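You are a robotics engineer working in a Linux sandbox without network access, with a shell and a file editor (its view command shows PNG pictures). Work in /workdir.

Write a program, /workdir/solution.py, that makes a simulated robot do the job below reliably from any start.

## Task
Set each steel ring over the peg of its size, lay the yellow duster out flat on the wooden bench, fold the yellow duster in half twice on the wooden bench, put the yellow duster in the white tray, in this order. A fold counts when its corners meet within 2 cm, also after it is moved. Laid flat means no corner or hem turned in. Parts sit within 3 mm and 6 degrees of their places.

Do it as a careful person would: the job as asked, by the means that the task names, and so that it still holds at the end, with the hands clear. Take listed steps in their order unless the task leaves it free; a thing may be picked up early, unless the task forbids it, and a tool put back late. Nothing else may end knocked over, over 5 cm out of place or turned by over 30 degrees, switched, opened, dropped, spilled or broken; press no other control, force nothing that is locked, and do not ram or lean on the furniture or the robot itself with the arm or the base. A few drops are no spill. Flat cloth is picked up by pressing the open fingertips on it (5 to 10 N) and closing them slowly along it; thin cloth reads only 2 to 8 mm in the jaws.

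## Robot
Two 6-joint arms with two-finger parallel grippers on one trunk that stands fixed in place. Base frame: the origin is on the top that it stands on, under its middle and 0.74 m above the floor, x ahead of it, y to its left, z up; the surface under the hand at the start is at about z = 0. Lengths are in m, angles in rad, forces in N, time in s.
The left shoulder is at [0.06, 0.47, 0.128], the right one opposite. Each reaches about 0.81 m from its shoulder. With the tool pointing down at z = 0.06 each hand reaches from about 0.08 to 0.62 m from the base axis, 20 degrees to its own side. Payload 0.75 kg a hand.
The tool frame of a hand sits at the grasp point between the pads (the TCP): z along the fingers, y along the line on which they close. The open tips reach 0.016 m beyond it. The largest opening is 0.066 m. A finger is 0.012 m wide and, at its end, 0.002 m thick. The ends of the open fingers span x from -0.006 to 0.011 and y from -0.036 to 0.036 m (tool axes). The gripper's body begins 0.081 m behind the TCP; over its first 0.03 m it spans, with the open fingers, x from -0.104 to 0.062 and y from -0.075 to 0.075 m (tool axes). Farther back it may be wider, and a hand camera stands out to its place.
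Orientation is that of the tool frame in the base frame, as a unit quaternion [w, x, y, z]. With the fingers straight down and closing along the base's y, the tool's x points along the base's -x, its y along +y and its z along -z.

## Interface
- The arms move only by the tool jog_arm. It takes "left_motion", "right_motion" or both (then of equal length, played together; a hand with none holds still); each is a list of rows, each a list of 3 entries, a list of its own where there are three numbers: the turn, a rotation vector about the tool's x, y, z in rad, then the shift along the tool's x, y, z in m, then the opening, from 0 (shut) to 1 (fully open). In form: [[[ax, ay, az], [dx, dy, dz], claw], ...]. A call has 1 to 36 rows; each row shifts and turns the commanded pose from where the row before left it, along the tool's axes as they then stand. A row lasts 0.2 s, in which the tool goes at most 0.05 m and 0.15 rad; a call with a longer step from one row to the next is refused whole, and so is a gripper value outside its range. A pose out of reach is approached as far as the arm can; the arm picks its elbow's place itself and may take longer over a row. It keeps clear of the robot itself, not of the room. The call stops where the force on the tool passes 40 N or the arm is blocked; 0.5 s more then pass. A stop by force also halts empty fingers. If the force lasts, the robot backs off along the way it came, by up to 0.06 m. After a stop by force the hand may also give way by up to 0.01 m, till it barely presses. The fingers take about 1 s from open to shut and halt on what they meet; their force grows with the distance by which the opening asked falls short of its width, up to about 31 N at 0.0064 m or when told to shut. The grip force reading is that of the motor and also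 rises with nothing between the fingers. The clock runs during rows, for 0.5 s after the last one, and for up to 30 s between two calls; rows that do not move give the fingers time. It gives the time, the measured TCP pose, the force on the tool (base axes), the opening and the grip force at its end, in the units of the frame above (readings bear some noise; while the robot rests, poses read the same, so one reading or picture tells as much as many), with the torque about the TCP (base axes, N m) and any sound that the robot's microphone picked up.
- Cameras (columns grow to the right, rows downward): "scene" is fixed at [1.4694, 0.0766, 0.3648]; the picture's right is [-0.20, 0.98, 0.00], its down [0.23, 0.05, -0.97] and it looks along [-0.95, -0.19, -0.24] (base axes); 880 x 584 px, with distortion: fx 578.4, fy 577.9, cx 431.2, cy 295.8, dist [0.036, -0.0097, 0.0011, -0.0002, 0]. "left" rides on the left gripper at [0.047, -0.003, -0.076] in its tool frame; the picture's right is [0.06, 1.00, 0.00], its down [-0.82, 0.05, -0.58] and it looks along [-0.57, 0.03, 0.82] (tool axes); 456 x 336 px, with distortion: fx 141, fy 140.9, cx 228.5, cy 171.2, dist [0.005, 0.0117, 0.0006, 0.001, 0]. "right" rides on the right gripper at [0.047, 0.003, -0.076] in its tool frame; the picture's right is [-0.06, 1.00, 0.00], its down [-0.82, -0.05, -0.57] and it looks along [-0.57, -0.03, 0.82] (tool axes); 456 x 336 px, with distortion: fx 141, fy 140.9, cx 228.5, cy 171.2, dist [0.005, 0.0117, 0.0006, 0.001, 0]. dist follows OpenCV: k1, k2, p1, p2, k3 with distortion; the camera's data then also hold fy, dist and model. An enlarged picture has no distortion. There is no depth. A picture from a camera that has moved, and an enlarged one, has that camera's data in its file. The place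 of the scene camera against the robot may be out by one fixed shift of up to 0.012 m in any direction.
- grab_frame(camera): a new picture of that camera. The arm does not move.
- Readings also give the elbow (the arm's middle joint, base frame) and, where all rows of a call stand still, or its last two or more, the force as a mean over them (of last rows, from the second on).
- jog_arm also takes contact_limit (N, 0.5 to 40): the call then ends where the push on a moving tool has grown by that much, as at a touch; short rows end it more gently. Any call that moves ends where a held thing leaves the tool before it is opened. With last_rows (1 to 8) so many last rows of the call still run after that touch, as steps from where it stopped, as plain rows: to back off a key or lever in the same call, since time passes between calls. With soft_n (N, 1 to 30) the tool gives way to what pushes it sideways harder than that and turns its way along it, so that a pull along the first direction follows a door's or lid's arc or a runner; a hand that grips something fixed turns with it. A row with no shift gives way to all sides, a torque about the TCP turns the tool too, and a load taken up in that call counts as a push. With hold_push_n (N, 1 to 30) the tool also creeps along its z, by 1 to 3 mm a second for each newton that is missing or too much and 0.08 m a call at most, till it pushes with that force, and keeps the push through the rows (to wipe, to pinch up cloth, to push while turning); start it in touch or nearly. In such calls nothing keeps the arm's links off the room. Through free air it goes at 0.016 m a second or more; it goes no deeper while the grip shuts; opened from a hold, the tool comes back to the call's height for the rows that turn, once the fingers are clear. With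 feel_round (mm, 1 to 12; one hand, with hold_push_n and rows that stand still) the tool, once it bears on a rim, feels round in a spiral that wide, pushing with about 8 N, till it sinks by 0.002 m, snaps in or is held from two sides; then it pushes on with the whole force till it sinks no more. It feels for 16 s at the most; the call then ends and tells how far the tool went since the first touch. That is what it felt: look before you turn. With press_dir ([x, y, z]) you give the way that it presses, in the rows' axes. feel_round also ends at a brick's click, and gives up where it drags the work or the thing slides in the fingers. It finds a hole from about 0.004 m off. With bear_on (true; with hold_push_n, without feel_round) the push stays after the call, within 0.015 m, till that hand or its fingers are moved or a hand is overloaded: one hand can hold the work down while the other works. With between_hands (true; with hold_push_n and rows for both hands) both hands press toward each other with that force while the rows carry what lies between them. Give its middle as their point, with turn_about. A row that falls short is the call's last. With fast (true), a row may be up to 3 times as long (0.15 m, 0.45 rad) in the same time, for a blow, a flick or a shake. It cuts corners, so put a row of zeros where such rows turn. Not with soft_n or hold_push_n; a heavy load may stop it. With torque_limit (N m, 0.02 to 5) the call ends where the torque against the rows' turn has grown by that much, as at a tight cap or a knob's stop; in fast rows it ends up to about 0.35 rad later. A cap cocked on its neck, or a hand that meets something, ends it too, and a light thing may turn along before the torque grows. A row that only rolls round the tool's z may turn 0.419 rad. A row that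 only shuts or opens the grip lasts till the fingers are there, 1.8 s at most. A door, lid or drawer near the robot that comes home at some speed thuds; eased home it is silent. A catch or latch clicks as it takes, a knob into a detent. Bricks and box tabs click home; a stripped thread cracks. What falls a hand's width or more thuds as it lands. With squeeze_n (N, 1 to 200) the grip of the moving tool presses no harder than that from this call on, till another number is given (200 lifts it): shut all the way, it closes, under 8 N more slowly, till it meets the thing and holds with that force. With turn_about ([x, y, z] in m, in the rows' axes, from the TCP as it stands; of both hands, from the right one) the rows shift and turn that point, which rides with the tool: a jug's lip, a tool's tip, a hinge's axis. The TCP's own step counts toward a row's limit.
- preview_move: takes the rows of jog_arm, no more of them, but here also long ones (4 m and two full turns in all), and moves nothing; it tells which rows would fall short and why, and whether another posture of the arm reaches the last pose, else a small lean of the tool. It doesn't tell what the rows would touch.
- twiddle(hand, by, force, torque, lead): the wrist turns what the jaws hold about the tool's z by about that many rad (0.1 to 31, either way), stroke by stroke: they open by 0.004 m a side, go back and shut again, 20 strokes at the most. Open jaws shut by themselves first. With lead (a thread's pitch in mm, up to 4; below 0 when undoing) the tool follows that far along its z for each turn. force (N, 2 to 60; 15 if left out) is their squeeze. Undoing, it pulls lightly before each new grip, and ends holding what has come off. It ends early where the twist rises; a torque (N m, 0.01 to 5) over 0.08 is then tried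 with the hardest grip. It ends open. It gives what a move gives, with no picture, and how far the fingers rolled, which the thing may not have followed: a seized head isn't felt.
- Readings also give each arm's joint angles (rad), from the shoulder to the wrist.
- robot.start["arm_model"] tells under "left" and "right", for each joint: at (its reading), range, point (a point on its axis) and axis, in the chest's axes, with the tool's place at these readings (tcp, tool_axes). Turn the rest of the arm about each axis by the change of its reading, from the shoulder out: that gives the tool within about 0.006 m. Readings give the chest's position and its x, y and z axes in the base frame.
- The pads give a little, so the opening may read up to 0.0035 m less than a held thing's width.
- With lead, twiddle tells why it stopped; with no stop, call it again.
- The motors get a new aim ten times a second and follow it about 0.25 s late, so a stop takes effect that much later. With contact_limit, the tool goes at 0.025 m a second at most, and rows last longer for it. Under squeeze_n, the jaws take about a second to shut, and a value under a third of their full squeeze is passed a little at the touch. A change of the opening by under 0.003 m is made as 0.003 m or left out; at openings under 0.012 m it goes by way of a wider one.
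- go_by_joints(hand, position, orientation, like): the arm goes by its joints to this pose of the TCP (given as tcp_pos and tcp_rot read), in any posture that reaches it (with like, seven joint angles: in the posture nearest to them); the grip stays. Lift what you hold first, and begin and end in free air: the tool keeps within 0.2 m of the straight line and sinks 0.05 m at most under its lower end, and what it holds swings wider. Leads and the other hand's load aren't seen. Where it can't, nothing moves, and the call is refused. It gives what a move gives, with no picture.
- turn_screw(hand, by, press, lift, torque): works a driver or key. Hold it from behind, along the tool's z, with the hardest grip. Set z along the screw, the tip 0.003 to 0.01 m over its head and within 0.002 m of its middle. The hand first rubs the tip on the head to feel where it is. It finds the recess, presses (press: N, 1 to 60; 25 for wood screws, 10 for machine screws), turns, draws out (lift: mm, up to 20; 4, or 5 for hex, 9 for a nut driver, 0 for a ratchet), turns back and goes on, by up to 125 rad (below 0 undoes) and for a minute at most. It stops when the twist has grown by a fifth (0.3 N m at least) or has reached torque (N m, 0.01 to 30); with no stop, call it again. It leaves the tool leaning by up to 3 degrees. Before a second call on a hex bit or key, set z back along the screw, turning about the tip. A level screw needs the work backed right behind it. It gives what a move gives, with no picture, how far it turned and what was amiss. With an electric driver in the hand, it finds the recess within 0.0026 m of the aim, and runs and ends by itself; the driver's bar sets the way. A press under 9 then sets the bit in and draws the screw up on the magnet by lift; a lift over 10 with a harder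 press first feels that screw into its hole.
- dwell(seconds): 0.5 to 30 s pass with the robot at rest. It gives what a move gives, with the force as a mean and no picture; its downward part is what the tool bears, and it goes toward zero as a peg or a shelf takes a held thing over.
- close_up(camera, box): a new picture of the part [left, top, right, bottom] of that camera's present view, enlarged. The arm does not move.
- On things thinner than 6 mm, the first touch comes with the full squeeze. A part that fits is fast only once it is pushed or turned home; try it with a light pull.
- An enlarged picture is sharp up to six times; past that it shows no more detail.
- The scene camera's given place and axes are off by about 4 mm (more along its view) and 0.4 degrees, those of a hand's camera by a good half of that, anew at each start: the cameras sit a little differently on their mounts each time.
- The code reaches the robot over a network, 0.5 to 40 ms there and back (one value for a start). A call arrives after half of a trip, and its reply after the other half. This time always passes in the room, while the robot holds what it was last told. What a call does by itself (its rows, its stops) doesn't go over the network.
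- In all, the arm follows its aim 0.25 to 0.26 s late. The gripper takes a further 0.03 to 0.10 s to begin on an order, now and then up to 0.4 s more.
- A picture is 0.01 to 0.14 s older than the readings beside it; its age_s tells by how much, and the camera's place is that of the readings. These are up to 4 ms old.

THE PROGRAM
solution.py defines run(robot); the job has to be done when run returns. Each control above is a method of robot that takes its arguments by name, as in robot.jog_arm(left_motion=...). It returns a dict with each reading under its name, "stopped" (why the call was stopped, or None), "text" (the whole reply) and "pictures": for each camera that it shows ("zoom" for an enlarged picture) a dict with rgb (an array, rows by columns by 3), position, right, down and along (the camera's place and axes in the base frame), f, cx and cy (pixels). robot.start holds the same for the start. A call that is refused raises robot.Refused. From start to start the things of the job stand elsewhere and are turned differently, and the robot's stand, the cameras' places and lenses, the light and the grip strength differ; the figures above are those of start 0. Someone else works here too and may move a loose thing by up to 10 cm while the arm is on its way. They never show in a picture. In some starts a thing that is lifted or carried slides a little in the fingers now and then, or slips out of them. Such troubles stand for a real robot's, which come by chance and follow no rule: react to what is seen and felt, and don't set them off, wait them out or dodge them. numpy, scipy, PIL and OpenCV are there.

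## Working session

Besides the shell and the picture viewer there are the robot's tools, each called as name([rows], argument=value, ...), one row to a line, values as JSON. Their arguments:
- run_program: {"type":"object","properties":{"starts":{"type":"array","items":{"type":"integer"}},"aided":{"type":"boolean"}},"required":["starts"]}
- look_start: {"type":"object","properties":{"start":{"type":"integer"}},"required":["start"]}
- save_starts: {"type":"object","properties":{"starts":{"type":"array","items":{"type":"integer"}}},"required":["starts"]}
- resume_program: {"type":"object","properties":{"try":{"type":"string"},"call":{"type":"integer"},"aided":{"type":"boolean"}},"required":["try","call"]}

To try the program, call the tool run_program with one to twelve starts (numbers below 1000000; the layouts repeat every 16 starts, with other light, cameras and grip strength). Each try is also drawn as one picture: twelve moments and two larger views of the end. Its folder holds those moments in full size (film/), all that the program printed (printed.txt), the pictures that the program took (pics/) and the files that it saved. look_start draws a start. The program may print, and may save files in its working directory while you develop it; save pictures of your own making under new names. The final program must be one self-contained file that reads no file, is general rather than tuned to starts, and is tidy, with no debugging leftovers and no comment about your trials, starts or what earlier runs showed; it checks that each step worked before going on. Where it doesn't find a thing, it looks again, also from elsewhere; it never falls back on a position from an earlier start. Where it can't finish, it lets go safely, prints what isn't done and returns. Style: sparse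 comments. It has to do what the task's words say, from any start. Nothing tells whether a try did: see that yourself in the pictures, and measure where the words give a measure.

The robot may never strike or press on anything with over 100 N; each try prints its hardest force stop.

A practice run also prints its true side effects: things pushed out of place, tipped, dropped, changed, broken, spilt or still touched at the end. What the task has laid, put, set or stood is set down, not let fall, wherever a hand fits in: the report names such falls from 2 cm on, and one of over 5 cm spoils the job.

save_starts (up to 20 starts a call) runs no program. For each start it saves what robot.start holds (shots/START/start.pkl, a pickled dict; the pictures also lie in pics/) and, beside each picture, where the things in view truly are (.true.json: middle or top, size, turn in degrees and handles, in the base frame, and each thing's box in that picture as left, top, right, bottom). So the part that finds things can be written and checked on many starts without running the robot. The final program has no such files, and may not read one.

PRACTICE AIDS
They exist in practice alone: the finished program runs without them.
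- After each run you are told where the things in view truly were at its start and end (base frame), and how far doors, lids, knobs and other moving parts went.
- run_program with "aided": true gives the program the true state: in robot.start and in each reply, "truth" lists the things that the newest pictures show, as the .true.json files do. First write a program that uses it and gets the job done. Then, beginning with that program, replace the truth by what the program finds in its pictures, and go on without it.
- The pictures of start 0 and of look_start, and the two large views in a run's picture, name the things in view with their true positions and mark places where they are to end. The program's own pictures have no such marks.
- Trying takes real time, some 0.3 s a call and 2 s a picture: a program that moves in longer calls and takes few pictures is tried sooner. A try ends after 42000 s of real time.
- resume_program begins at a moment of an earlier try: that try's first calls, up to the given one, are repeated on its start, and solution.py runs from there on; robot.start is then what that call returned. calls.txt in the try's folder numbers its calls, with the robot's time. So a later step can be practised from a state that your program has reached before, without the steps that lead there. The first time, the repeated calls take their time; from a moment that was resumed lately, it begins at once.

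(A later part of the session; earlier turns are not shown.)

```bash
cd /workdir && cat src/rings.py
```

```text
GRASP = np.array([0.0, 0.0, 0.010])
SEARCH = (("right", (0.53, -0.26), 1.3), ("right", (0.3, -0.15), 0.3), ("right", (0.57, -0.17), None),
          ("right", (0.4, -0.03), None), ("left", (0.52, -0.1), -1.4), ("left", (0.3, 0.0), -0.6),
          ("left", (0.62, 0.04), None), ("right", (0.2, -0.1), None), ("right", (0.55, -0.42), -0.9),
          ("left", (0.4, 0.22), None))


class Held:
    """A ring in the jaws: its middle in tool axes, and the tool's tilt that makes it level."""

    def __init__(self, hand, ring):
        pose = hand.now
        rot = axes_of(pose)
        axis = ring.axis @ rot
        self.bore = ring.bore
        self.middle = (ring.middle - pose[:3]) @ rot
        self.tilt = np.arctan2(-axis[0], -axis[2])


class Rings:
    """Finds the rings and sets each over its peg."""

    def __init__(self, body):
        self.body = body
        self.survey = Survey(body.hands)
        self.stand = None
        self.loose = {}
        self.seated = set()
        self.tried = {bore: [] for bore in BORES}

    def missing(self):
        return [bore for bore in BORES if bore not in self.seated]

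    def run(self):
        for count in range(24):
            if not self.missing():
                return
            try:
                if self.stand is None or not self.loose:
                    self.search(*((1, 0.012) if count else (6, 0.05)))
                self.fetch(min(self.loose, key=self.effort))
            except Trouble as trouble:
                print("Trying again:", trouble)
                log('TROUBLE', trouble)  # dev

    def effort(self, bore):
        return norm(self.loose[bore].place[:3] - self.body.right.shoulder) + 0.1 * len(self.tried[bore])

    def search(self, least, slack):
        """Looks over the bench until the stand and the rings that are left are known."""
        for count, (side, place, yaw) in enumerate(SEARCH):
            if count >= least and self.stand and set(self.missing()) <= set(self.loose):
                return
            hand, centre = getattr(self.body, side), at(place, 0.0)
            self.body.alone(hand, hand.pose(centre, yaw, spot=eye(0.35, 0.15)), 0.23, grip=JAW, hold=1)
            DEV['tag'] = 'survey'  # dev
            view = self.body.picture(hand, centre, 1.4)
            self.see_stand(view, centre, slack)
            for top in self.spots(view, centre, 0.3)[:8]:
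                DEV['tag'] = 'spot'  # dev
                close = self.body.picture(hand, top, min(6.0, 24 * norm(top - view.pos)))
                self.note(close, fit_ring(close, top, 0.005), slack)
            self.survey.solve()
            dev_marks(self)  # dev
        if self.stand is None or not self.loose:
            raise Trouble("the stand or the rings are not to be seen")

    def spots(self, view, centre, half):
        """Tops of what may be rings, apart from those that are done."""
        tops = []
        for top in spot_rings(view, centre, half):
            raised = view.ground(view.project(top), SEAT + THICK)
            pegs = [bore for bore in BORES if self.stand and norm(raised - peg_top(self.stand.place, bore)) < 0.016]
            if not self.seated.intersection(pegs) and view.clear(top + 0.014 * ROUND).all():
                tops.append(raised if pegs else top)
        return tops

    def see_stand(self, view, centre, slack):
        fits = {bore: fit_peg(view, top, bore, 0.004) for bore, top in spot_pegs(view, centre, 0.3).items()}
        tops = {bore: top for bore, (top, score) in fits.items() if score > 0.5}
        log('   pegs', {b: round(float(s), 2) for b, (t, s) in fits.items()})  # dev
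        if len(tops) < 4:
            return
        first, last = max(tops), min(tops)
        yaw = heading(tops[last] - tops[first])
        place = np.r_[tops[first] - PEG_PLACE[first] * level(yaw), yaw]
        if self.stand is None or norm((place - self.stand.place)[:2]) > 1.5 * slack:
            self.stand = Mark(place, PEG_TOP, 0.0003)
        for bore, top in tops.items():
            self.survey.add(view, self.stand, top, PEG_PLACE[bore])

    def note(self, view, ring, slack):
        """Keeps a sighting of a ring; False if it is a poor one or the ring is on its peg."""
        log('   ring', ring.bore, ring.top, round(np.degrees(ring.tilt)), round(ring.score, 2))  # dev
        if ring.score < 0.62 or view.clear(ring.top + ROUND * OUTER[ring.bore] / 2).mean() < 0.9:
            return False
        if self.stand and self.sits(view, ring):
            self.seated.add(ring.bore)
            self.loose.pop(ring.bore, None)
            return False
        mark = self.loose.get(ring.bore)
        if mark is None or norm(mark.place[:3] - ring.top) > slack:
            mark = self.loose[ring.bore] = Mark(np.r_[ring.top, 0.0], THICK + BOARD / 2, 0.006)
        self.seated.discard(ring.bore)
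        self.survey.add(view, mark, ring.top, ranged=True)
        return True

    def sits(self, view, ring, peg=None, leeway=0.004):
        peg = peg_top(self.stand.place, ring.bore) if peg is None else peg
        off = norm((view.ground(view.project(ring.top), SEAT + THICK) - peg)[:2])
        return off < leeway and ring.tilt < 0.15 and ring.top[2] < SEAT + THICK + 0.011

    def fetch(self, bore):
        body, top = self.body, self.loose[bore].place[:3]

        def lean(hand):
            try:
                return hand.pose(top, spot=GRASP, spare=0.003)[4]
            except Trouble:
                return np.pi

        hand = body.right if lean(body.right) <= max(0.7, lean(body.left)) else body.left
        view, ring = self.inspect(hand, bore)
        held = self.grasp(hand, view, ring)
        try:
            if hand is body.right and self.seat(hand, held):
                return
        except Trouble:
            self.stage(hand, held)
            raise
        self.stage(hand, held)

    def inspect(self, hand, bore):
        """A last close look at a ring, which follows it if it has been moved."""
        mark = self.loose.pop(bore)
        top = mark.place[:3]
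        for _ in range(3):
            self.body.alone(hand, hand.pose(top, spot=eye(0.17, 0.2)), 0.085, grip=JAW, hold=1)
            DEV['tag'] = f'ring{bore}'  # dev
            view = self.body.picture(hand, top, 3.0)
            ring = fit_ring(view, top, 0.009)
            if ring.score > 0.62 and abs(ring.top[2] - top[2]) < 0.012:
                if ring.bore == bore:
                    self.loose[bore] = mark
                if not self.note(view, ring, 0.007):
                    raise Trouble("that ring needs no moving")
                mark = self.loose.pop(ring.bore)
                self.survey.solve()
                rest = THICK + self.ground_under(view, ring, mark.place[2])
                rests = ring.tilt < 0.1 and abs(mark.place[2] - rest) < 0.011
                if rests:
                    mark.height, mark.leeway = rest, 0.0005
                    self.survey.solve()
                view.locate()
                return view, Ring(mark.place[:3], ring.lean * (not rests), ring.bore, ring.score)
            wide = self.body.picture(hand, top, 1.2)
            spots = [spot for spot in self.spots(wide, top, 0.15)
                     if all(norm(spot - other.place[:3]) > 0.025 for other in self.loose.values())]
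            if not spots:
                break
            top = min(spots, key=lambda spot: norm(spot - top))
        raise Trouble(f"the {bore} mm ring is not where it was")

    @staticmethod
    def ground_under(view, ring, z):
        """Height of what a level ring lies on, told by the colour round it."""
        around = ring.top - THICK * UP + ROUND * (OUTER[ring.bore] / 2 + 0.008)
        red = (yellowness(view.sample(view.logs, view.project(around))) < -0.38).mean()
        return BOARD * (red > 0.55 or (red > 0.15 and z > THICK + BOARD / 2))

    def clutter(self, view, centre, half, boards):
        """Places round a point, and which of them something stands on."""
        places, logs, valid = view.plan(centre, half)
        hue = yellowness(logs)
        taken = valid & ((hue > 0.35) | (boards & (hue < -0.38)))
        for bore, mark in self.loose.items():
            taken |= norm((places - mark.place[:3])[..., :2]) < OUTER[bore] / 2 + 0.003
        if self.stand and centre[2] < SEAT:
            along = (places - self.stand.place[:3]) @ turn(self.stand.place[3] * UP)
            taken |= (abs(along[..., 0] - 0.12) < 0.162) & (abs(along[..., 1]) < 0.035 - 0.05 * along[..., 0])
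        return places, taken

    def grasp(self, hand, view, ring):
        body = self.body
        radius = OUTER[ring.bore] / 2
        opening = min(JAW, 2 * radius + 0.02)
        places, taken = self.clutter(view, at(ring.middle, max(0.0, ring.middle[2] - THICK / 2)), 0.06, ring.middle[2] < 0.013)
        wanted = body.right.pose(peg_top(self.stand.place, ring.bore) + 0.03 * UP, spot=GRASP)[4]
        choices = []
        for swing in np.radians(np.arange(-90, 91, 10)):
            yaw = hand.bearing(ring.middle) + swing
            ahead, aside = ring.axis @ level(yaw), ring.axis @ level(yaw + np.pi / 2)
            tilt = np.clip(wanted - np.arcsin(ahead), -0.45, 0.6)
            try:
                pose = hand.pose(ring.middle + (0.002 + 0.003 * ring.tilt) * UP, yaw, tilt, GRASP, 0.006)
            except Trouble:
                continue
            local = abs((places - ring.middle) @ turn(yaw * UP))
            fingers = (local[..., 0] < 0.011) & (local[..., 1] > radius) & (local[..., 1] < opening / 2 + 0.007)
            cost = 6 * taken[fingers].mean() + 0.25 * swing ** 2 + 3 * abs(aside) + 3 * abs(pose[4] - tilt)
            cost += sum(np.cos(yaw - tried) ** 6 for tried in self.tried[ring.bore][-3:])
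            choices.append((cost + 20 * max(0.0, abs(pose[4]) - 0.85), pose))
        if not choices:
            raise Trouble(f"the {ring.bore} mm ring is out of reach")
        pose = min(choices, key=lambda choice: choice[0])[1]
        dev_grasp(hand, ring, pose)  # dev
        body.ease({hand: moved(pose, (0.016 + radius * np.sin(ring.tilt) / 2) * UP)}, 0.0025, grip=opening)
        for push in range(3):
            if hand.now[2] < pose[2] + 0.002 or (push and hand.force[2] > 9):
                break
            body.shift(hand, (pose[2] - hand.now[2]) * UP, speed=0.06)
        if hand.now[2] < pose[2] + 0.006 + 0.008 * ring.tilt:
            body.move({hand: hand.aim}, grip=0.0)
            if -0.004 < hand.width - 2 * radius < 0.002:
                held = Held(hand, ring)
                body.rise(hand, hand.now[2] + 0.02)
                return held
            body.move({hand: hand.aim}, grip=opening)
        body.rise(hand, pose[2] + 0.035)
        self.tried[ring.bore].append(pose[3])
        self.loose[ring.bore] = Mark(np.r_[ring.top, 0.0], ring.top[2], 0.006)
        raise Trouble(f"the {ring.bore} mm ring was not gripped well")

    @staticmethod
    def check_grip(hand, held):
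        if hand.width < OUTER[held.bore] - 0.008:
            raise Trouble(f"the {held.bore} mm ring slipped out")

    def stage(self, hand, held):
        """Sets a held ring down on free bench, where the right hand can take it squarely."""
        body, centre = self.body, np.array([0.26, -0.04, 0.0])
        if hand.width < 0.015:
            return
        tilt = np.clip(held.tilt, -0.4, 0.85)
        body.alone(hand, hand.pose(at(centre, 0.05) + 0.07 * level(hand.bearing(centre)), tilt=tilt, spot=held.middle), 0.1)
        self.check_grip(hand, held)
        DEV['tag'] = 'stage'  # dev
        view = body.picture(hand, centre, 1.0)
        places, taken = self.clutter(view, centre, 0.12, True)
        for top in spot_rings(view, centre, 0.14):
            taken |= norm(places - top) < 0.03
        room = np.minimum(cv2.distanceTransform((~taken).astype(np.uint8), cv2.DIST_L2, 5) * GRID, 0.06)
        spot = places[np.unravel_index((room - 0.3 * norm(places - centre)).argmax(), room.shape)]
        lowest = THICK / 2 + OUTER[held.bore] / 2 * abs(np.sin(tilt - held.tilt))
        pose = hand.pose(at(spot, lowest + 0.008), tilt=tilt, spot=held.middle, spare=0.003)
        body.move({hand: moved(pose, 0.05 * UP)})
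        body.ease({hand: pose}, 0.006)
        body.shift(hand, -0.007 * UP)
        body.move({hand: hand.aim}, grip=OUTER[held.bore] + 0.016)
        body.rise(hand, hand.now[2] + 0.03)
        self.loose[held.bore] = Mark(np.r_[at(spot, THICK), 0.0], THICK, 0.006)

    def sight(self, hand, held):
        """Measures the peg and the held ring in one picture."""
        top = peg_top(self.stand.place, held.bore)
        self.body.travel({hand: hand.pose(top, tilt=held.tilt, spot=eye(0.14, -0.02))}, 0.1, hold=1)
        self.check_grip(hand, held)
        rot = axes_of(hand.now)
        guess = hand.now[:3] + rot @ held.middle + THICK / 2 * UP
        DEV['tag'] = f'peg{held.bore}'  # dev
        view = self.body.picture(hand, 0.35 * top + 0.65 * guess, 2.2)
        peg, score = fit_peg(view, top, held.bore, 0.008)
        log('   peg', (peg - top) * 1000, round(score, 2))  # dev
        if score < 0.45:
            self.stand, stand = None, self.stand
            self.see_stand(self.body.picture(hand, top, 1.0), top, 0.0)
            raise Trouble(f"the {held.bore} mm peg is not where it was")
        if norm(peg - top) > 0.004:
            self.stand = Mark(self.stand.place + np.r_[peg - top, 0.0], PEG_TOP, 0.0003)
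        self.survey.add(view, self.stand, peg, PEG_PLACE[held.bore])
        self.survey.solve()
        pixel = view.project(peg)
        view.locate()
        ring = fit_ring(view, guess, 0.009, (held.bore,), (-0.004, 0.0, 0.004))
        peg = view.ground(pixel, PEG_TOP)
        dev_held(hand, held, ring, peg)  # dev
        if ring.score < 0.3:
            raise Trouble(f"the {held.bore} mm ring is not to be seen in the jaws")
        return peg, Held(hand, ring)

    def seat(self, hand, held):
        """Brings a held ring down over its peg. False if it has to be gripped anew."""
        body = self.body
        for dither in (0.0, -0.0012, 0.0012):
            top = peg_top(self.stand.place, held.bore)
            if not -0.3 < held.tilt < 0.6 or hand.pose(top + 0.025 * UP, None, held.tilt, held.middle, 0.003)[4] > held.tilt + 0.05:
                return False
            peg, seen = self.sight(hand, held)
            held.middle = seen.middle
            held.tilt += (seen.tilt - held.tilt) * (1.0 if abs(seen.tilt - held.tilt) > 0.05 else 0.7)
            over = peg + (THICK / 2 + 0.004) * UP + dither * level(hand.bearing(peg))
            goal = hand.pose(over, None, held.tilt, held.middle, 0.003)
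            if goal[4] > held.tilt + 0.05 or held.tilt > 0.7:
                return False
            body.ease({hand: goal}, 0.0009)
            self.check_grip(hand, held)
            dev_over(self, hand, held, peg)  # dev
            for step in (0.008, 0.006, 0.005, 0.004, 0.004):
                body.shift(hand, -step * UP)
                sunk = goal[2] - hand.now[2]
                log('   sunk', (hand.now - goal) * 1000)  # dev
                if sunk > 0.0155 or hand.force[2] > 11:
                    break
            if sunk > 0.0125:
                body.move({hand: hand.aim}, grip=OUTER[held.bore] + 0.012)
                self.confirm(hand, held.bore, peg)
                return True
            body.rise(hand, goal[2] + 0.012)
        return False

    def confirm(self, hand, bore, peg):
        top = at(peg, SEAT + THICK)
        self.body.move({hand: [moved(hand.aim, 0.045 * UP), hand.pose(top, tilt=0.2, spot=eye(0.16, 0.25))]}, hold=1)
        DEV['tag'] = f'placed{bore}'  # dev
        view = self.body.picture(hand, top, 3.0)
        ring = fit_ring(view, top, 0.012, (bore,))
        dev_placed(view, ring, peg)  # dev
        if ring.score > 0.35 and self.sits(view, ring, peg):
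            self.seated.add(bore)
        else:
            self.loose[bore] = Mark(np.r_[ring.top, 0.0], ring.top[2], 0.006)
```

```bash
cd /workdir && cat src/sheet.py && cat src/dev.py && cat exp/m1.py && cat build.sh
```

```text
SIDE = 0.289
TRAY = 0.11
RIM = 0.022
BLUR = 1.3


def angle_between(a, b):
    """The turn about z that takes a to b, from 0 to a full turn."""
    return np.arctan2(np.cross(a, b)[..., 2], (a * b).sum(-1)) % (2 * np.pi)


def swept(outline):
    return np.cross(outline, np.roll(outline, -1, 0))[:, 2].sum() / 2


def colours(view, centre, half):
    """Places round a point with their yellowness, warmth and light as against the bench's wood."""
    places, logs, valid = view.plan(centre, half)
    hue, red = yellowness(logs), logs[..., 0] - logs[..., 1]
    wood = valid & (red > 0.08) & (abs(hue) < 0.22)
    measures = np.stack([hue, logs[..., 0] - logs[..., 2], logs.mean(2)])
    usual = np.median(measures[:, wood], 1) if wood.sum() > 200 else np.array([0.0, 0.6, 4.8])
    shown = view.inside(view.project(places))
    yellow = shown & (hue - usual[0] > 0.18) & (red > -0.08) & (logs.max(2) > np.where(valid, 3.9, 4.5))
    plain = shown & (measures[1] - usual[1] > -0.15) & (measures[2] - usual[2] > -0.35)
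    return (places, valid | yellow | plain, yellow, *(measures - usual[:, None, None]))


class Corner:
    """A place on the duster's outline: its tip, the two edges that leave it, and how unlike a bare corner it is."""

    def __init__(self, tip, edges, flaw=0.0):
        self.tip, self.edges, self.flaw = at(tip, 0.0), np.array(edges), flaw
        self.inward = unit(self.edges.sum(0))

    def beside(self, way, distance):
        """The place that far along the edge which runs most nearly that way."""
        along = self.edges[(self.edges @ way).argmax()]
        inward = unit(self.inward - along * (self.inward @ along))
        return Corner(self.tip + along * distance, [inward, inward], self.flaw) if distance else self


class Sheet:
    """The duster as one picture shows it from above."""

    def __init__(self, view, centre, half, z=0.002):
        self.places, valid, yellow, hue, warmth, light = colours(view, at(centre, z), half)
        self.cloth = cv2.morphologyEx(yellow.astype(np.uint8), cv2.MORPH_OPEN, np.ones((3, 3)))
        contours = cv2.findContours(self.cloth, cv2.RETR_EXTERNAL, cv2.CHAIN_APPROX_NONE)[0]
        contour = max(contours, key=cv2.contourArea, default=None)
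        if contour is None or cv2.contourArea(contour) * GRID ** 2 < 0.0008:
            raise Trouble("the duster is not to be seen")
        points = gaussian_filter1d(self.places[contour[::-1, 0, 1], contour[::-1, 0, 0]] * [1, 1, 0], 1, axis=0, mode="wrap")
        points = np.r_[points, points[:1]]
        run = np.r_[0, np.cumsum(norm(np.diff(points, axis=0)))]
        outline = np.stack([np.interp(np.arange(0, run[-1], 0.001), run, column) for column in points.T], 1)
        outline = outline[::int(np.sign(swept(outline)))]
        inward = np.cross(UP, unit(np.roll(outline, -4, 0) - np.roll(outline, 4, 0)))
        self.outline = outline + inward * (BLUR * view.pixel(centre) - GRID / 2)
        self.area = swept(self.outline) / SIDE ** 2
        self.middle = (outline.min(0) + outline.max(0)) / 2
        self.hidden = cv2.dilate(np.pad(~valid[1:-1, 1:-1], 1, constant_values=True).astype(np.uint8), np.ones((7, 7)))
        self.whole = self.value(self.hidden, self.outline).mean() < 0.02
        self.foreign = valid & ((hue < -0.3) | (warmth < -0.33)) & ~yellow
        smooth = cv2.GaussianBlur(light, (0, 0), 1.0)
        self.rough = np.hypot(*np.gradient(smooth)) * cv2.erode(self.cloth, np.ones((7, 7)))
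        angles = angle_between(np.roll(self.outline, -22, 0) - self.outline, np.roll(self.outline, 22, 0) - self.outline)
        self.corners = [self.corner(index) for index in np.flatnonzero((-angles == maximum_filter(-angles, 51, mode="wrap")) & (angles < 2.25))
                        if not self.value(self.hidden, self.outline[index])]

    def value(self, image, points):
        cells = np.clip(np.round((points - self.places[0, 0]) / GRID).astype(int), 0, len(image) - 1)
        return image[cells[..., 0], cells[..., 1]]

    def corner(self, index):
        tip = self.outline[index]
        sides = [self.outline[(index + way * np.arange(6, 36)) % len(self.outline)] for way in (1, -1)]
        edges = np.array([unit(side[-10:].mean(0) - side[:10].mean(0)) for side in sides])
        crook = max(np.ptp(np.cross(side, edge)[:, 2]) for side, edge in zip(sides, edges))
        meeting = np.linalg.lstsq(np.cross(UP, edges)[:, :2], [np.cross(UP, edge) @ side.mean(0) for side, edge in zip(sides, edges)], rcond=0.1)[0]
        blunt = norm(meeting - tip[:2])
        corner = Corner(meeting if blunt < 0.005 else tip, edges)
        inside = tip + np.mgrid[0.004:0.03:0.002, 0.004:0.03:0.002].T @ edges
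        outside = tip - 0.011 * corner.inward + np.r_[0.004 * ROUND, 0.009 * ROUND]
        corner.parts = np.array([abs(angle_between(*edges) - np.pi / 2) / 0.3, crook / 0.004, min(2.0, max(0.0, blunt - 0.003) / 0.004),
                                 min(3.0, np.percentile(self.value(self.rough, inside), 95) / 0.03),
                                 4 * min(1.0, 4 * self.value(self.foreign, outside).mean()), 6 * self.value(self.cloth, outside).mean()])
        corner.flaw = corner.parts.sum()
        return corner

    def near(self, point, reach):
        """The best corner within reach of the point, if there is one."""
        close = [corner for corner in self.corners if norm(corner.tip - point) < reach]
        return min(close, key=lambda corner: corner.flaw + 4 * norm(corner.tip - point) / reach, default=None)

    def frame(self):
        """The corners of the rectangle round it: near right, far right, far left, near left."""
        box = np.c_[cv2.boxPoints(cv2.minAreaRect(self.outline[:, :2].astype(np.float32))), np.zeros(4)]
        box = box[np.argsort([heading(point - box.mean(0)) for point in box])]
        return [Corner(box[i], unit(box[[i - 3, i - 1]] - box[i]), 9.0) for i in range(4)]

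    def four(self):
        """Its own corners in the frame's order, with the frame's edges."""
        found = [self.near(corner.tip, 0.035) or corner for corner in self.frame()]
        return [Corner(own.tip, corner.edges, own.flaw) for own, corner in zip(found, self.frame())]


def sides(corners):
    """Lengths of the right, far, left and near side."""
    tips = np.array([corner.tip for corner in corners])
    return norm(np.roll(tips, -1, 0) - tips)


def find_tray(view, centre, half):
    """[x, y, z, yaw] of the white square with the tray's size that stands out best from the wood."""
    places, valid, yellow, hue, warmth, light = colours(view, at(centre, RIM), half)
    white = (valid & (warmth < -0.28) & (light > -0.15))[::3, ::3].astype(np.float32)
    wood = (valid & ~yellow & (warmth > -0.2))[::3, ::3].astype(np.float32)
    offsets = np.mgrid[-42:43, -42:43].transpose(1, 2, 0) * 3 * GRID
    trials = []
    for yaw in np.radians(np.arange(-45, 45, 5)):
        out = abs(offsets @ turn(yaw * UP)[:2, :2]).max(-1) - TRAY
        inner, outer = (out < 0) & (out > -0.03), (out > 0.003) & (out < 0.018)
        score = sum(cv2.filter2D(image, -1, (mask / mask.sum()).astype(np.float32), borderType=cv2.BORDER_CONSTANT)
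                    for image, mask in ((white - wood, inner), (0.5 * wood - white, outer)))
        trials.append((score.max(), yaw, places[::3, ::3].reshape(-1, 3)[score.argmax()]))
    score, yaw, place = max(trials, key=lambda trial: trial[0])
    log('   tray', round(float(score), 2), place, round(np.degrees(yaw)))  # dev
    return np.r_[at(place, 0.0), yaw] if score > 0.75 else None
import os, time, pickle, traceback
_LOG = open('log.txt', 'w', buffering=1)
_T0 = time.time()
DEV = {'truth': None, 'pics': 0, 't': 0, 'tag': '', 'n': 0}
START = int(os.getcwd().split('start')[-1].split('_')[0])
NAMES = {'eight': 8, 'twelve': 12, 'sixteen': 16, 'twenty': 20, 'twenty-four': 24, 'thirty': 30}
def log(*a):
    with np.printoptions(precision=4, suppress=True, linewidth=220):
        print(*a, file=_LOG)
def dev_note(body, r, rows=None, options=None):
    dev_merge(r); dt = r['time'] - DEV['t']; DEV['t'] = r['time']; DEV['n'] += 1
    DEV['read'] = {k: v for k, v in r.items() if k not in ('pictures', 'truth', 'text')}
    if time.time() - _T0 > DEV.get('limit', 1e9): raise SystemExit
    extra = [l[:200] for l in r['text'].split('\n') if not l.startswith(('left_', 'right_', 'chest', 'time', 'left joints allow', 'right joints allow', 'stops so far', 'truth'))]
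    s = f"  [{time.time()-_T0:.0f}s t={r['time']:.1f} #{DEV['n']}]"
    for h in body.hands:
        if rows is None or h.side + '_motion' in rows:
            a = h.aim; e = (h.now - a) * 1000
            s += f" {h.side[0].upper()} {np.round(a,3).tolist()} e {np.round(e[:3],1).tolist()}{np.round(e[3:]).astype(int).tolist()} F {h.force.tolist()} w {h.width*1000:.1f}"
    log(s, *extra)
    with open('moves.pkl', 'ab') as f:
        pickle.dump(dict(r={k: v for k, v in r.items() if k not in ('pictures', 'truth')}, sent={h.side: h.sent for h in body.hands}, rows=rows, options=options), f)
def dev_truth(name):
    T = [t for t in (DEV['truth'] or []) if name in t['name']]
    return T[0] if T else None
def dev_ring(bore):
    T = [t for t in (DEV['truth'] or []) if 'setting ring' in t['name'] and NAMES[t['name'].split()[0]] == bore]
    return T[0] if T else None
def dev_peg(bore):
    T = dev_truth('ring stand')
    return None if T is None else at(T['centre'], PEG_TOP) + [PEG_PLACE[bore] - 0.12, 0, 0]
def dev_cloth(tag=''):
    T = dev_truth('yellow duster')
    if T is None: return None
    c = np.array(T['own_corners'])
    log('DUSTER', tag, 'open', T['lies_open'], 'top', T['top_z'], 'own', T['own_corners'], 'sides', np.linalg.norm(c-np.roll(c,-1,0),axis=1).round(3), 'diag', np.linalg.norm(c[:2]-c[2:],axis=1).round(3))
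    return T
def dev_pic(reply, name, box, body):
    p = list(reply['pictures'].values())[0]
    dev_merge(reply); DEV['n'] += 1
    e = dict(cam=name, box=box, tag=DEV['tag'], pic=dict(p, rgb=None), truth=reply.get('truth'), t=DEV['t'], n=DEV['pics'],
             read=DEV.get('read'), png=cv2.imencode('.png', p['rgb'])[1].tobytes())
    if name != 'scene': e['errors'] = getattr(body, name).errors.copy()
    with open('log.pkl', 'ab') as f: pickle.dump(e, f)
    log('  pic', DEV['pics'], name, DEV['tag']); DEV['pics'] += 1
def dev_merge(r):
    DEV['truth'] = list({t['name']: t for t in (DEV['truth'] or []) + (r.get('truth') or [])}.values())
def dev_marks(R):
    log('MARKS stand', R.stand.place if R.stand else None, {b: (((m.place[:3] - dev_ring(b)['centre'] - [0, 0, .007]) * 1000).round().tolist() if dev_ring(b) else m.place[:3].round(3).tolist()) for b, m in R.loose.items()})
    for h in R.body.hands: log('   errors', h.side, (h.errors * 1000).round(1))
def dev_grasp(hand, ring, pose):
    T = dev_ring(ring.bore)
    log('GRASP', hand.side, ring.bore, ring.middle, 'tilt', round(np.degrees(ring.tilt)), 'swing', round(np.degrees(pose[3] - hand.bearing(pose))), 'tool', round(np.degrees(pose[4])), *([] if not T else ['err', ((ring.middle - T['centre']) * 1000).round(1), T['tilt']]))
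def dev_held(hand, held, ring, peg):
    T = dev_ring(ring.bore); P = dev_peg(ring.bore); seen = Held(hand, ring)
    log('HELD', ring.bore, 'score', round(ring.score, 2), 'was', (held.middle * 1000).round(1), round(np.degrees(held.tilt), 1), 'seen', (seen.middle * 1000).round(1), round(np.degrees(seen.tilt), 1), 'lean', np.degrees(ring.lean).round(1),
        *([] if not T or P is None else ['relerr', ((ring.middle - peg - T['centre'] + P) * 1000).round(1), 'ringz', round((ring.middle[2] - T['centre'][2]) * 1000, 1), 'tilt', T['tilt']]))
def dev_over(R, hand, held, peg):
    T = dev_ring(held.bore); P = dev_peg(held.bore)
    if T and P is not None: log('OVER', held.bore, ((T['centre'] - P) * 1000).round(1), T['tilt'])
def dev_placed(view, ring, peg):
    T = dev_ring(ring.bore); P = dev_peg(ring.bore)
    log('PLACED', ring.bore, 'score', round(ring.score, 2), 'off', ((view.ground(view.project(ring.top), SEAT + THICK) - peg) * 1000).round(1)[:2], 'z', round(ring.top[2] * 1000, 1), 'tilt', round(np.degrees(ring.tilt), 1), *([] if not T or P is None else ['true', ((T['centre'] - P) * 1000).round(1), T['tilt']]))
def dev_scene(body, P, zoom, tag):
    ref = body.robot.start['pictures']['scene']; q = (np.array(P) - ref['position']) @ np.array([ref['right'], ref['down'], ref['along']]).T
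    size = np.array(ref['rgb'].shape[1::-1]); c = np.clip(ref['f'] * q[:2] / q[2] + [ref['cx'], ref['cy']] - size / zoom / 2, 0, size - size / zoom)
    box = np.r_[c, c + size / zoom].astype(int).tolist(); DEV['tag'] = tag
    dev_pic(body.robot.close_up(camera='scene', box=box), 'scene', box, body)
DEV.update(step='', lays=0)
V = dict(area=0.95, side=0.275, flaw=4.0, share=1.0, release='lean', run=0.2, speed=0.18, aside=0.04, stow=0.045)
def dev_cloth(tag=''):
    T = dev_truth('yellow duster')
    if T is None: return None
    c = np.array(T['own_corners'])
    log('DUSTER', tag, 'open', T['lies_open'], 'top', T['top_z'], 'own', (c * 1000).round().astype(int).tolist(), 'sides', (np.linalg.norm(c-np.roll(c,-1,0),axis=1) * 1000).round().astype(int), 'diag', (np.linalg.norm(c[:2]-c[2:],axis=1) * 1000).round().astype(int))
    return T
def dev_sheet(D, sheet):
    c = sheet.four()
    log('SHEET', f"t={DEV['t']:.0f} folds", D.folds, 'area %.3f' % sheet.area, sheet.whole, 'box', (sides(sheet.frame())[:2] * 1000).round(), 'sides', (sides(c) * 1000).round(), 'flaws', [round(float(k.flaw), 1) for k in c], 'all', [(int(k.tip[0] * 1000), int(k.tip[1] * 1000), round(float(k.flaw), 1)) for k in sheet.corners])
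    dev_cloth('sheet')
def dev_tip(hand, guess, seen):
    log('TIP', DEV['tag'], hand.side, (guess.tip[:2] * 1000).round(), *([None] if seen is None else ['moved', ((seen.tip - guess.tip)[:2] * 1000).round(), 'in', round(np.degrees(heading(seen.inward))), 'flaw', round(seen.flaw, 1), seen.parts.round(1)]))
def dev_pinch(body, hand, opening, info):
    DEV['tag'] = 'up ' + DEV['step']; body.picture(hand, hand.tips - 0.03 * UP, 2.2)
    log('PINCH', DEV['step'], hand.side, round(opening * 1000), info, 'w', round(hand.width * 1000, 1), 'OK' if hand.width > 0.0008 else 'FAIL')
    T = dev_truth('yellow duster')
    if T: log('   corners from tips', ((np.array(T['own_corners']) - hand.tips) * 1000).round().astype(int).tolist())
def dev_down(body, poses):
    for h, p in poses.items(): log('DOWN', DEV['step'], h.side, ((h.now - p)[:3] * 1000).round(1), h.force, 'w', round(h.width * 1000, 1))
    dev_scene(body, np.mean([h.tips for h in poses], 0) + [0.05, 0, 0], 3, 'down ' + DEV['step']); dev_cloth('down ' + DEV['step'])
def dev_hang(body):
    tag = DEV['tag']; dev_scene(body, np.mean([h.tips for h in body.hands if h.grip < 0.1], 0) - 0.13 * UP, 2.2, 'hang ' + DEV['step']); dev_cloth('hang ' + DEV['step']); DEV['tag'] = tag


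ORDER = [32, 33, 34, 35, 36, 37, 38, 39, 41, 42, 45, 46]
def variant(i):
    V.update(area=0.95, side=0.275, flaw=4.0, share=(1.0, 0.5)[i % 2], release=('lean', 'plain', 'wipe', 'lean')[i // 3 % 4], aside=(0.04, 0.07, 0.0)[i % 3],
             run=(0.2, 0.14)[i // 2 % 2], speed=(0.18, 0.1)[i // 4 % 2], stow=(0.042, 0.054)[(i + 1) // 2 % 2]); DEV['lays'] = 0; log('V', V)
def run(robot):
    body = Body(robot); DEV['truth'] = robot.start.get('truth'); DEV['limit'] = 105 * 60; i = ORDER.index(START) if START in ORDER else 0
    rings = Rings(body)
    try:
        try: rings.run()
        except Exception: log(traceback.format_exc()); print(traceback.format_exc()[-150:])
        log('SEATED', rings.seated, DEV['t'], 'OFF', None if dev_peg(30) is None else rings.stand.place[:3] - dev_peg(30))
        duster = Duster(body, rings.stand.place[1] + 0.385)
        for cycle in range(3):
            variant(i + 5 * cycle); duster.done = False; duster.folds = 0; duster.openings = 0
            duster.run(); log('DONE', duster.done, DEV['t'])
            if time.time() - _T0 > 70 * 60 or DEV.get('once'): break
    except SystemExit: pass
    except Exception: log(traceback.format_exc()); print(traceback.format_exc()[-150:])
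#!/bin/sh
# build.sh MAIN
cd /workdir && cat src/core.py src/dev.py src/see.py src/sheet.py src/rings.py src/cloth.py $1 > solution.py
```

```bash
cd /workdir && cat src/cloth.py
```

```text
NEAR = 0.15
AHEAD, LEFT = level(0.0), level(np.pi / 2)
LOOKOUTS = ((0.3, 0.1), (0.55, 0.1), (0.5, 0.35), (0.4, -0.15))


def across(hand, corner, forward):
    """The yaw that closes the jaws along a corner's middle line and points most nearly forward."""
    yaws = heading(corner.inward) + np.array([0.5, -0.5]) * np.pi
    return max(yaws, key=lambda yaw: level(yaw) @ forward - 9 * (abs(wrap(yaw - hand.bearing(corner.tip))) > 2.6))


def tips_at(hand, point, yaw, tilt=0.0, roll=0.0, loose=True):
    """A pose with the lower edge of the fingertips at the point."""
    pose = hand.pose(np.array(point), yaw, tilt, (0.0, 0.0, TIP), 0.006, roll, loose)
    return moved(pose, -axes_of(pose)[:, 0] * np.clip(0.025 * pose[4], -0.005, 0.005))


def over(hand, corner, forward, depth, z=0.0, lean=0.0):
    """A pose with the fingertips that far inside a corner, leaning so that they point inward."""
    yaw = across(hand, corner, forward)
    roll = lean * np.sign(level(yaw + np.pi / 2) @ corner.inward)
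    return tips_at(hand, at(corner.tip + depth * corner.inward, z), yaw, roll=roll, loose=lean > 0.3)


def strain(hand, corner, forward):
    """How far the tool has to tilt to pinch a corner."""
    try:
        return abs(over(hand, corner, forward, 0.01)[4])
    except Trouble:
        return np.pi


class Duster:
    """Lays the duster flat, folds it twice and puts it in the tray."""

    def __init__(self, body, lane):
        self.body, self.lane = body, lane
        self.spot = np.array([0.46, lane, 0.0])
        self.floor = {hand: 0.001 for hand in body.hands}
        self.depth = {}
        self.folds = 0
        self.openings = 0
        self.tray = None
        self.done = False

    def run(self):
        for _ in range(30):
            try:
                self.step(self.overview())
            except Trouble as trouble:
                print("Trying again:", trouble)
                log('TROUBLE', trouble)  # dev
                self.let_go()
            if self.done:
                return

    def step(self, sheet):
        corners, size = sheet.four(), sides(sheet.frame())
        lengths = sides(corners)
        dev_sheet(self, sheet)  # dev
        if sheet.area > V['area'] and lengths.min() > V['side'] and max(corner.flaw for corner in corners) < V['flaw']:
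            self.first_fold(corners)
        elif self.folds == 1 and size[0] < 0.19 and size[1] < 0.33 and sheet.area > 0.42:
            self.second_fold(corners)
        elif self.folds == 2 and size.max() < 0.2 and sheet.area > 0.2:
            if self.tray is not None and abs((sheet.outline - self.tray[:3]) @ turn(self.tray[3] * UP)).max() < TRAY + 0.005:
                self.done = True
            else:
                self.stow(corners)
        else:
            self.folds = 0
            self.spread(sheet)

    def look(self, spot, distance):
        hand = self.body.left
        pose = hand.pose(spot, -np.pi / 2, 0.0, eye(distance, 0.13), loose=True)
        if self.body.right.grip:
            self.body.alone(hand, pose, 0.1, grip=JAW, hold=1)
        else:
            self.body.travel({hand: pose}, 0.1, grip=JAW, hold=1)
        return self.body.picture(hand, spot, 0.75 / distance)

    def overview(self):
        DEV['tag'] = f'over{self.folds}'  # dev
        for spot in (self.spot, *(at(place, 0.0) for place in LOOKOUTS)):
            with suppress(Trouble):
                for distance in ((0.5, 0.44, 0.32)[self.folds], 0.5, 0.53):
                    sheet = Sheet(self.look(spot, distance), spot, 0.3, 0.002 + 0.002 * self.folds)
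                    spot = self.spot = sheet.middle
                    if sheet.whole:
                        break
                return sheet
        raise Trouble("the duster is not to be seen")

    def follow(self, legs, **options):
        """Moves the hands that hold the duster along a list of {hand: pose}."""
        if not self.body.move({hand: [leg[hand] for leg in legs] for hand in legs[0]}, **options):
            raise Trouble("the duster slipped or an arm was held up")

    def let_go(self):
        body = self.body
        holding = [hand for hand in body.hands if hand.grip < 0.1]
        if holding:
            middle = np.mean([hand.tips for hand in holding], 0)
            shift = at(np.clip(middle[:2] - [0.7 * middle[2], 0], [0.2, self.lane - 0.1], [0.42, self.lane + 0.15]) - middle[:2], 0.0)
            with suppress(Trouble):
                self.follow([{hand: tips_at(hand, at(hand.tips + shift, 0.04), hand.aim[3]) for hand in holding}])
            body.move({hand: hand.aim for hand in holding}, grip=0.03)
            self.spot = at(middle + shift, 0.0) + 0.08 * AHEAD
        for hand in body.hands:
            body.rise(hand, 0.08)

    def take(self, corners, forward, opening=0.033, layers=1, aside=0.0):
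        """Looks closely at {hand: corner} and pinches each, or the place that far along its edge."""
        body, seen = self.body, dict(corners)
        for attempt in range(3):
            places = {hand: corner.beside(forward[hand], aside) for hand, corner in corners.items()}
            centres = {hand: (place.tip + corners[hand].tip) / 2 + 0.015 * place.inward for hand, place in places.items()}
            body.travel({hand: hand.pose(centres[hand], across(hand, place, forward[hand]), spot=eye(0.19 + aside, 0.17), loose=True)
                         for hand, place in places.items()}, grip=JAW, hold=1)
            for hand, corner in corners.items():
                DEV['tag'] = f"take {DEV['step']}"  # dev
                close = Sheet(body.picture(hand, centres[hand], 2.2), corner.tip, 0.1, 0.0015 * layers).near(corner.tip, 0.045)
                if close is None:
                    raise Trouble("a corner of the duster is not where it was")
                dev_tip(hand, corner, close)  # dev
                seen[hand] = Corner(close.tip, corner.edges if layers > 1 else close.edges)
            self.pinch({hand: seen[hand].beside(forward[hand], aside) for hand in corners}, forward, opening, layers, 6.5 + 2 * attempt)
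            corners = {hand: seen[hand] for hand in corners if hand.width < 0.0008}
            if not corners:
                return seen
            opening += 0.005
        raise Trouble("the duster cannot be pinched there")

    def pinch(self, corners, forward, opening, layers, push):
        """Presses one finger on the duster and one on the bench beside it, shuts them and lifts."""
        body, gap = self.body, 0.004 + 0.0005 * (layers - 1)
        poses = {hand: over(hand, corner, forward[hand], opening / 2 - gap, lean=0.04 + (layers - 1) * 0.0016 / opening)
                 for hand, corner in corners.items()}
        body.ease({hand: moved(pose, (0.008 + 0.003 * layers) * UP) for hand, pose in poses.items()}, 0.003, grip=opening)
        body.move({hand: moved(hand.aim, (pose[2] + 0.001 * layers + self.floor[hand] - hand.now[2]) * UP)
                   for hand, pose in poses.items()}, speed=0.04)
        for _ in range(6):
            light = [hand for hand in poses if hand.force[2] < push]
            if light:
                body.move({hand: moved(hand.aim, -(push + 2.5 - max(2.0, hand.force[2])) / 2500 * UP) for hand in light})
        info = {hand: f'off {((hand.now - pose)[:3] * 1000).round(1)} F {hand.force[2]}' for hand, pose in poses.items()}  # dev
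        for hand, pose in poses.items():
            self.depth[hand] = 0.65 * opening
            if layers == 1:
                self.floor[hand] = np.clip(hand.now[2] - pose[2] - 0.0008, self.floor[hand] - 0.006, self.floor[hand] + 0.002)
        shares = np.r_[np.linspace(0, 1, int(opening / 0.006) + 2)[1:], 1, 1]
        if not body.play({hand: [(moved(hand.aim, corner.inward * opening * (V['share'] - 0.5) * share), (1 - share) * opening / JAW) for share in shares]
                          for hand, corner in corners.items()}):
            body.move({hand: hand.aim for hand in corners}, grip=0.0)
        body.move({hand: [moved(hand.aim, 0.016 * UP + 0.004 * corner.inward), moved(hand.aim, 0.05 * UP + 0.025 * corner.inward)]
                   for hand, corner in corners.items()}, speed=0.1)
        for hand in poses: dev_pinch(body, hand, opening, info[hand])  # dev

    def set_down(self, corners, forward, z):
        """Lays the held tips at {hand: corner} and lets them unbend outward."""
        body = self.body
        lift, lean, opening = {'plain': (0.004, 0.0, 0.03), 'lean': (0.007, 0.55, 0.014), 'wipe': (0.012, 0.0, 0.014)}[V['release']]
        poses = {hand: over(hand, corner, forward[hand], self.depth[hand], z + lift + self.floor[hand], lean) for hand, corner in corners.items()}
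        self.follow([{hand: moved(pose, 0.012 * UP) for hand, pose in poses.items()}], speed=0.12)
        self.follow([{hand: moved(pose, (hand.aim - hand.now)[:3]) for hand, pose in poses.items()}], speed=0.08)
        dev_down(body, poses)  # dev
        body.move({hand: hand.aim for hand in poses}, grip=opening + max(hand.width for hand in poses) - 0.0015)
        away = {hand: -0.035 * (corner.inward if V['release'] == 'wipe' else axes_of(hand.aim)[:, 2]) for hand, corner in corners.items()}
        body.move({hand: [moved(hand.aim, shift), moved(hand.aim, shift + 0.04 * UP)] for hand, shift in away.items()}, speed=0.08)

    def spread(self, sheet):
        left, right = self.body.hands
        pairs = []
        for ours, theirs in permutations(sheet.corners, 2):
            hem, length = unit(ours.tip - theirs.tip), norm(ours.tip - theirs.tip)
            facing = min((theirs.edges @ hem).max(), (ours.edges @ -hem).max())
            if 0.24 < length < 0.31 and hem[1] > -0.1 and facing > 0.9 and max(ours.flaw, theirs.flaw) < 3.6:
                cost = ours.flaw + theirs.flaw + 100 * max(0.0, SIDE - 0.005 - length) + 2 * (1 - hem[1]) - 1.5 * (ours.tip + theirs.tip)[0]
                if max(strain(left, ours, -hem), strain(right, theirs, hem)) < 0.6:
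                    pairs.append((cost, ours, theirs, hem))
        if pairs:
            _, ours, theirs, hem = min(pairs, key=lambda pair: pair[0])
            DEV['step'] = 'pair'  # dev
            seen = self.take({left: ours, right: theirs}, {left: -hem, right: hem})
            self.lay_out(norm(seen[left].tip - seen[right].tip))
        else:
            self.open_up(sheet)

    def open_up(self, sheet):
        """Gets two neighbouring corners into the hands, from any heap."""
        body, (left, right) = self.body, self.body.hands
        self.openings += 1
        toward = level(left.bearing(sheet.middle))
        corners = [corner for corner in sheet.corners if strain(left, corner, toward) < 0.5 and corner.flaw < 9]
        if not corners or self.openings % 4 == 0:
            hand = min(body.hands, key=lambda hand: norm(hand.shoulder - sheet.middle))
            toward = level(hand.bearing(sheet.middle))
            inward = np.cross(UP, toward)
            DEV['step'] = 'middle'  # dev
            body.alone(hand, hand.pose(at(sheet.middle, 0.1)), 0.1)
            self.pinch({hand: Corner(sheet.middle - 0.024 * inward, [inward, inward])}, {hand: toward}, 0.06, 5, 7.0)
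            self.trail(hand)
            self.let_go()
            return
        corner = min(corners, key=lambda corner: corner.flaw + (30 if sheet.area < 0.36 else 8) * norm(corner.tip - left.shoulder))
        DEV['step'] = 'first'  # dev
        self.take({left: corner}, {left: toward}, aside=0.04 * (self.openings % 2 == 0 and corner.flaw < 3))
        self.trail(left)

        DEV['step'], DEV['tag'] = 'trail', 'trail'  # dev
        spot = at(left.tips, 0.0) - 0.33 * LEFT
        body.travel({right: right.pose(spot, np.pi / 2, 0.0, eye(0.33, 0.1), loose=True)}, grip=JAW)
        sheet = Sheet(body.picture(right, spot, 2.0), spot, 0.2)
        dev_cloth('trail')  # dev
        corner = min(sheet.corners, key=lambda corner: corner.flaw - 70 * norm(corner.tip - left.tips), default=None)
        if corner is None:
            raise Trouble("no corner trails")
        corner = self.take({right: corner}, {right: level(0.5)})[right]
        width = min(0.375, norm(corner.tip - left.tips) - 0.012)
        yaw = np.clip(right.aim[3], -0.3, 0.8)
        self.drape(width, min(0.26, SIDE ** 2 / (width + 0.03) - 0.011), {left: (-1.2, -1.57), right: (yaw, yaw)})
        body.move({left: left.aim}, grip=0.03)

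        DEV['step'], DEV['tag'] = 'apex', 'apex'  # dev
        spot = np.array([0.3, self.lane, 0.0])
        sheet = Sheet(self.look(spot, 0.42), spot, 0.25)
        dev_cloth('apex')  # dev
        held = at(right.tips, 0.0)
        corners = [corner for corner in sheet.corners if 0.19 < norm(corner.tip - held) < 0.3 and corner.tip[0] > NEAR + 0.09]
        corner = min(corners, key=lambda corner: corner.flaw - 30 * corner.tip[0], default=None)
        if corner is None:
            raise Trouble("no second corner shows")
        corner = self.take({left: corner}, {left: unit(held - corner.tip)})[left]
        self.lay_out(norm(corner.tip - held) + 0.018)

    def trail(self, hand):
        """Lets the duster hang from one hand and draws it out on the bench, so that a corner trails."""
        yaw = -hand.sign * np.pi / 2
        start = hand.tips
        path = [((start[0] + 0.27) / 2, start[1], 0.2, 0.3), (0.27, -0.12 * hand.sign, 0.43, 0.9), (0.26, -0.13 * hand.sign, 0.4, 0.9),
                (0.25, 0.03 * hand.sign, 0.345, 0.7), (0.25, 0.22 * hand.sign, 0.195, 0.5), (0.25, 0.41 * hand.sign, 0.04, 0.4)]
        if hand is self.body.right:
            path = path[:3] + [(0.25, -0.05, 0.2, 0.5), (0.25, -0.2, 0.04, 0.3)]
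        self.follow([{hand: tips_at(hand, point[:3], yaw, point[3])} for point in path], speed=0.2)

    def drape(self, width, length, yaws):
        """Hangs the duster between the hands and draws it down on the bench toward the robot."""
        def both(x, z, share, tilt):
            return {hand: tips_at(hand, (x, self.lane + hand.sign * width / 2, z), np.interp(share, (0, 1), yaws[hand]),
                                  tilt * abs(np.sin(yaws[hand][0]))) for hand in yaws}

        knee = NEAR + length - 0.047
        middle = np.mean([hand.tips[0] for hand in yaws])
        self.follow([both((middle + 0.35) / 2, 0.16, 0, 0.3), both(knee + 0.03, length + 0.06, 0, 0.7),
                     both(knee + V['run'] - 0.01, length + 0.055, 0, 0.9)], hold=1)
        dev_hang(self.body)  # dev
        self.follow([both(knee + V['run'], length + 0.024, 0, 0.9), both(knee, length - 0.037, 0.15, 0.7),
                     both((knee + NEAR) / 2 + 0.01, length / 2, 0.55, 0.4), both(NEAR + 0.025, 0.035, 1, 0.1)], speed=V['speed'])

    def lay_out(self, hem):
        """Lays the duster out from two corners that were seen that far apart."""
        left, right = self.body.hands
        inset = sum(self.depth.values()) / np.sqrt(2)
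        width = min(SIDE - 0.002, hem + 0.015) - inset
        self.drape(width, SIDE - 0.007, {left: (-1.15, -2.3), right: (1.15, 2.3)})
        corners = {hand: Corner((NEAR, self.lane + hand.sign * (width + inset) / 2), [AHEAD, -hand.sign * LEFT]) for hand in (left, right)}
        self.set_down(corners, {left: -LEFT, right: LEFT}, 0.0)
        self.spot = np.array([NEAR + SIDE / 2, self.lane, 0.0])
        DEV['lays'] += 1; V.update(dict(area=0.85, side=0.24, flaw=5.5) if DEV['lays'] >= 4 else {})  # dev

    def first_fold(self, corners):
        left, right = self.body.hands
        hem = unit(corners[2].tip - corners[1].tip)
        self.folds = 0
        DEV['step'] = 'fold1'  # dev
        self.fold({left: corners[2], right: corners[1]}, {left: corners[3], right: corners[0]}, {left: -hem, right: hem}, 0.033, 0.0)
        self.spot = np.average([corner.tip for corner in corners], 0, [3, 1, 1, 3])

    def second_fold(self, corners):
        hand = self.body.left
        DEV['step'] = 'fold2'  # dev
        self.fold({hand: corners[0]}, {hand: corners[3]}, {hand: unit(corners[1].tip - corners[0].tip)}, 0.04, V['aside'])
        self.spot = np.average([corner.tip for corner in corners], 0, [1, 1, 3, 3])

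    def fold(self, corners, targets, forward, opening, aside):
        """Takes {hand: corner} over to {hand: target}, which it keeps in sight."""
        layers = 2 ** self.folds
        self.take(corners, forward, opening, layers, aside)
        starts = {hand: (hand.tips, hand.aim[3]) for hand in corners}

        def arc(share, z):
            poses = {}
            for hand, (start, yaw) in starts.items():
                end = targets[hand].beside(forward[hand], aside)
                point = start + (end.tip + self.depth[hand] * end.inward - start) * share
                poses[hand] = tips_at(hand, at(point, z), yaw + wrap(across(hand, end, forward[hand]) - yaw) * share)
            return poses

        for legs in (((0.2, 0.112), (0.43, 0.135), (0.64, 0.115)), ((0.82, 0.075), (0.92, 0.052))):
            self.follow([arc(*leg) for leg in legs], speed=0.14, hold=1)
            for hand, target in targets.items():
                DEV['tag'] = f"mid {DEV['step']}"  # dev
                with suppress(Trouble):
                    seen = Sheet(self.body.picture(hand, target.tip, 2.0), target.tip, 0.08, 0.0015 * layers).near(target.tip, 0.04)
                    dev_tip(hand, target, seen)  # dev
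                    if seen and seen.flaw < 6 and seen.inward @ target.inward > 0.8:
                        targets[hand] = Corner(seen.tip, target.edges)
        self.set_down({hand: target.beside(forward[hand], aside) for hand, target in targets.items()}, forward, 0.002 * layers)
        self.folds += 1

    def see_tray(self):
        DEV['tag'] = 'tray'  # dev
        for place in ((0.55, self.lane + 0.25), (0.45, 0.42), (0.55, 0.1)):
            spot = at(place, 0.0)
            self.tray = find_tray(self.look(spot, 0.42), spot, 0.3)
            if self.tray is not None:
                return
        raise Trouble("the tray is not to be seen")

    def stow(self, corners):
        """Carries the packet by the corner where all its layers meet and draws it down along the tray's diagonal."""
        hand, corner = self.body.left, corners[3]
        self.see_tray()
        forward = {hand: np.cross(UP, corner.inward)}
        DEV['step'] = 'stow'  # dev
        self.take({hand: corner}, forward, V['stow'], 4)
        start, yaw = hand.tips, hand.aim[3]
        self.follow([{hand: tips_at(hand, at(start + run * corner.inward, z), yaw)} for run, z in ((0.04, 0.13), (0.07, 0.24))], speed=0.14)

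        def along(run, z):
            return {hand: tips_at(hand, at(self.tray[:3] + run * level(self.tray[3] - np.pi / 4), z), self.tray[3] + np.pi / 4)}

        self.follow([along(0.0, 0.27)], speed=0.16, hold=1)
        DEV['tag'] = 'carry'; dev_hang(self.body)  # dev
        tray = find_tray(self.body.picture(hand, self.tray[:3], 1.0), self.tray[:3], 0.24)
        if tray is not None and norm(tray[:2] - self.tray[:2]) > 0.012:
            self.tray = tray
        self.follow([along(*leg) for leg in ((0.12, 0.24), (0.12, 0.19), (0.05, 0.15), (-0.04, 0.06), (-0.06, 0.04))], speed=0.14)
        edges = np.array([level(self.tray[3]), level(self.tray[3] - np.pi / 2)])
        self.set_down({hand: Corner(self.tray[:3] - edges.sum(0) * SIDE / 4, edges)}, forward, 0.009)
        self.spot = self.tray[:3]
```

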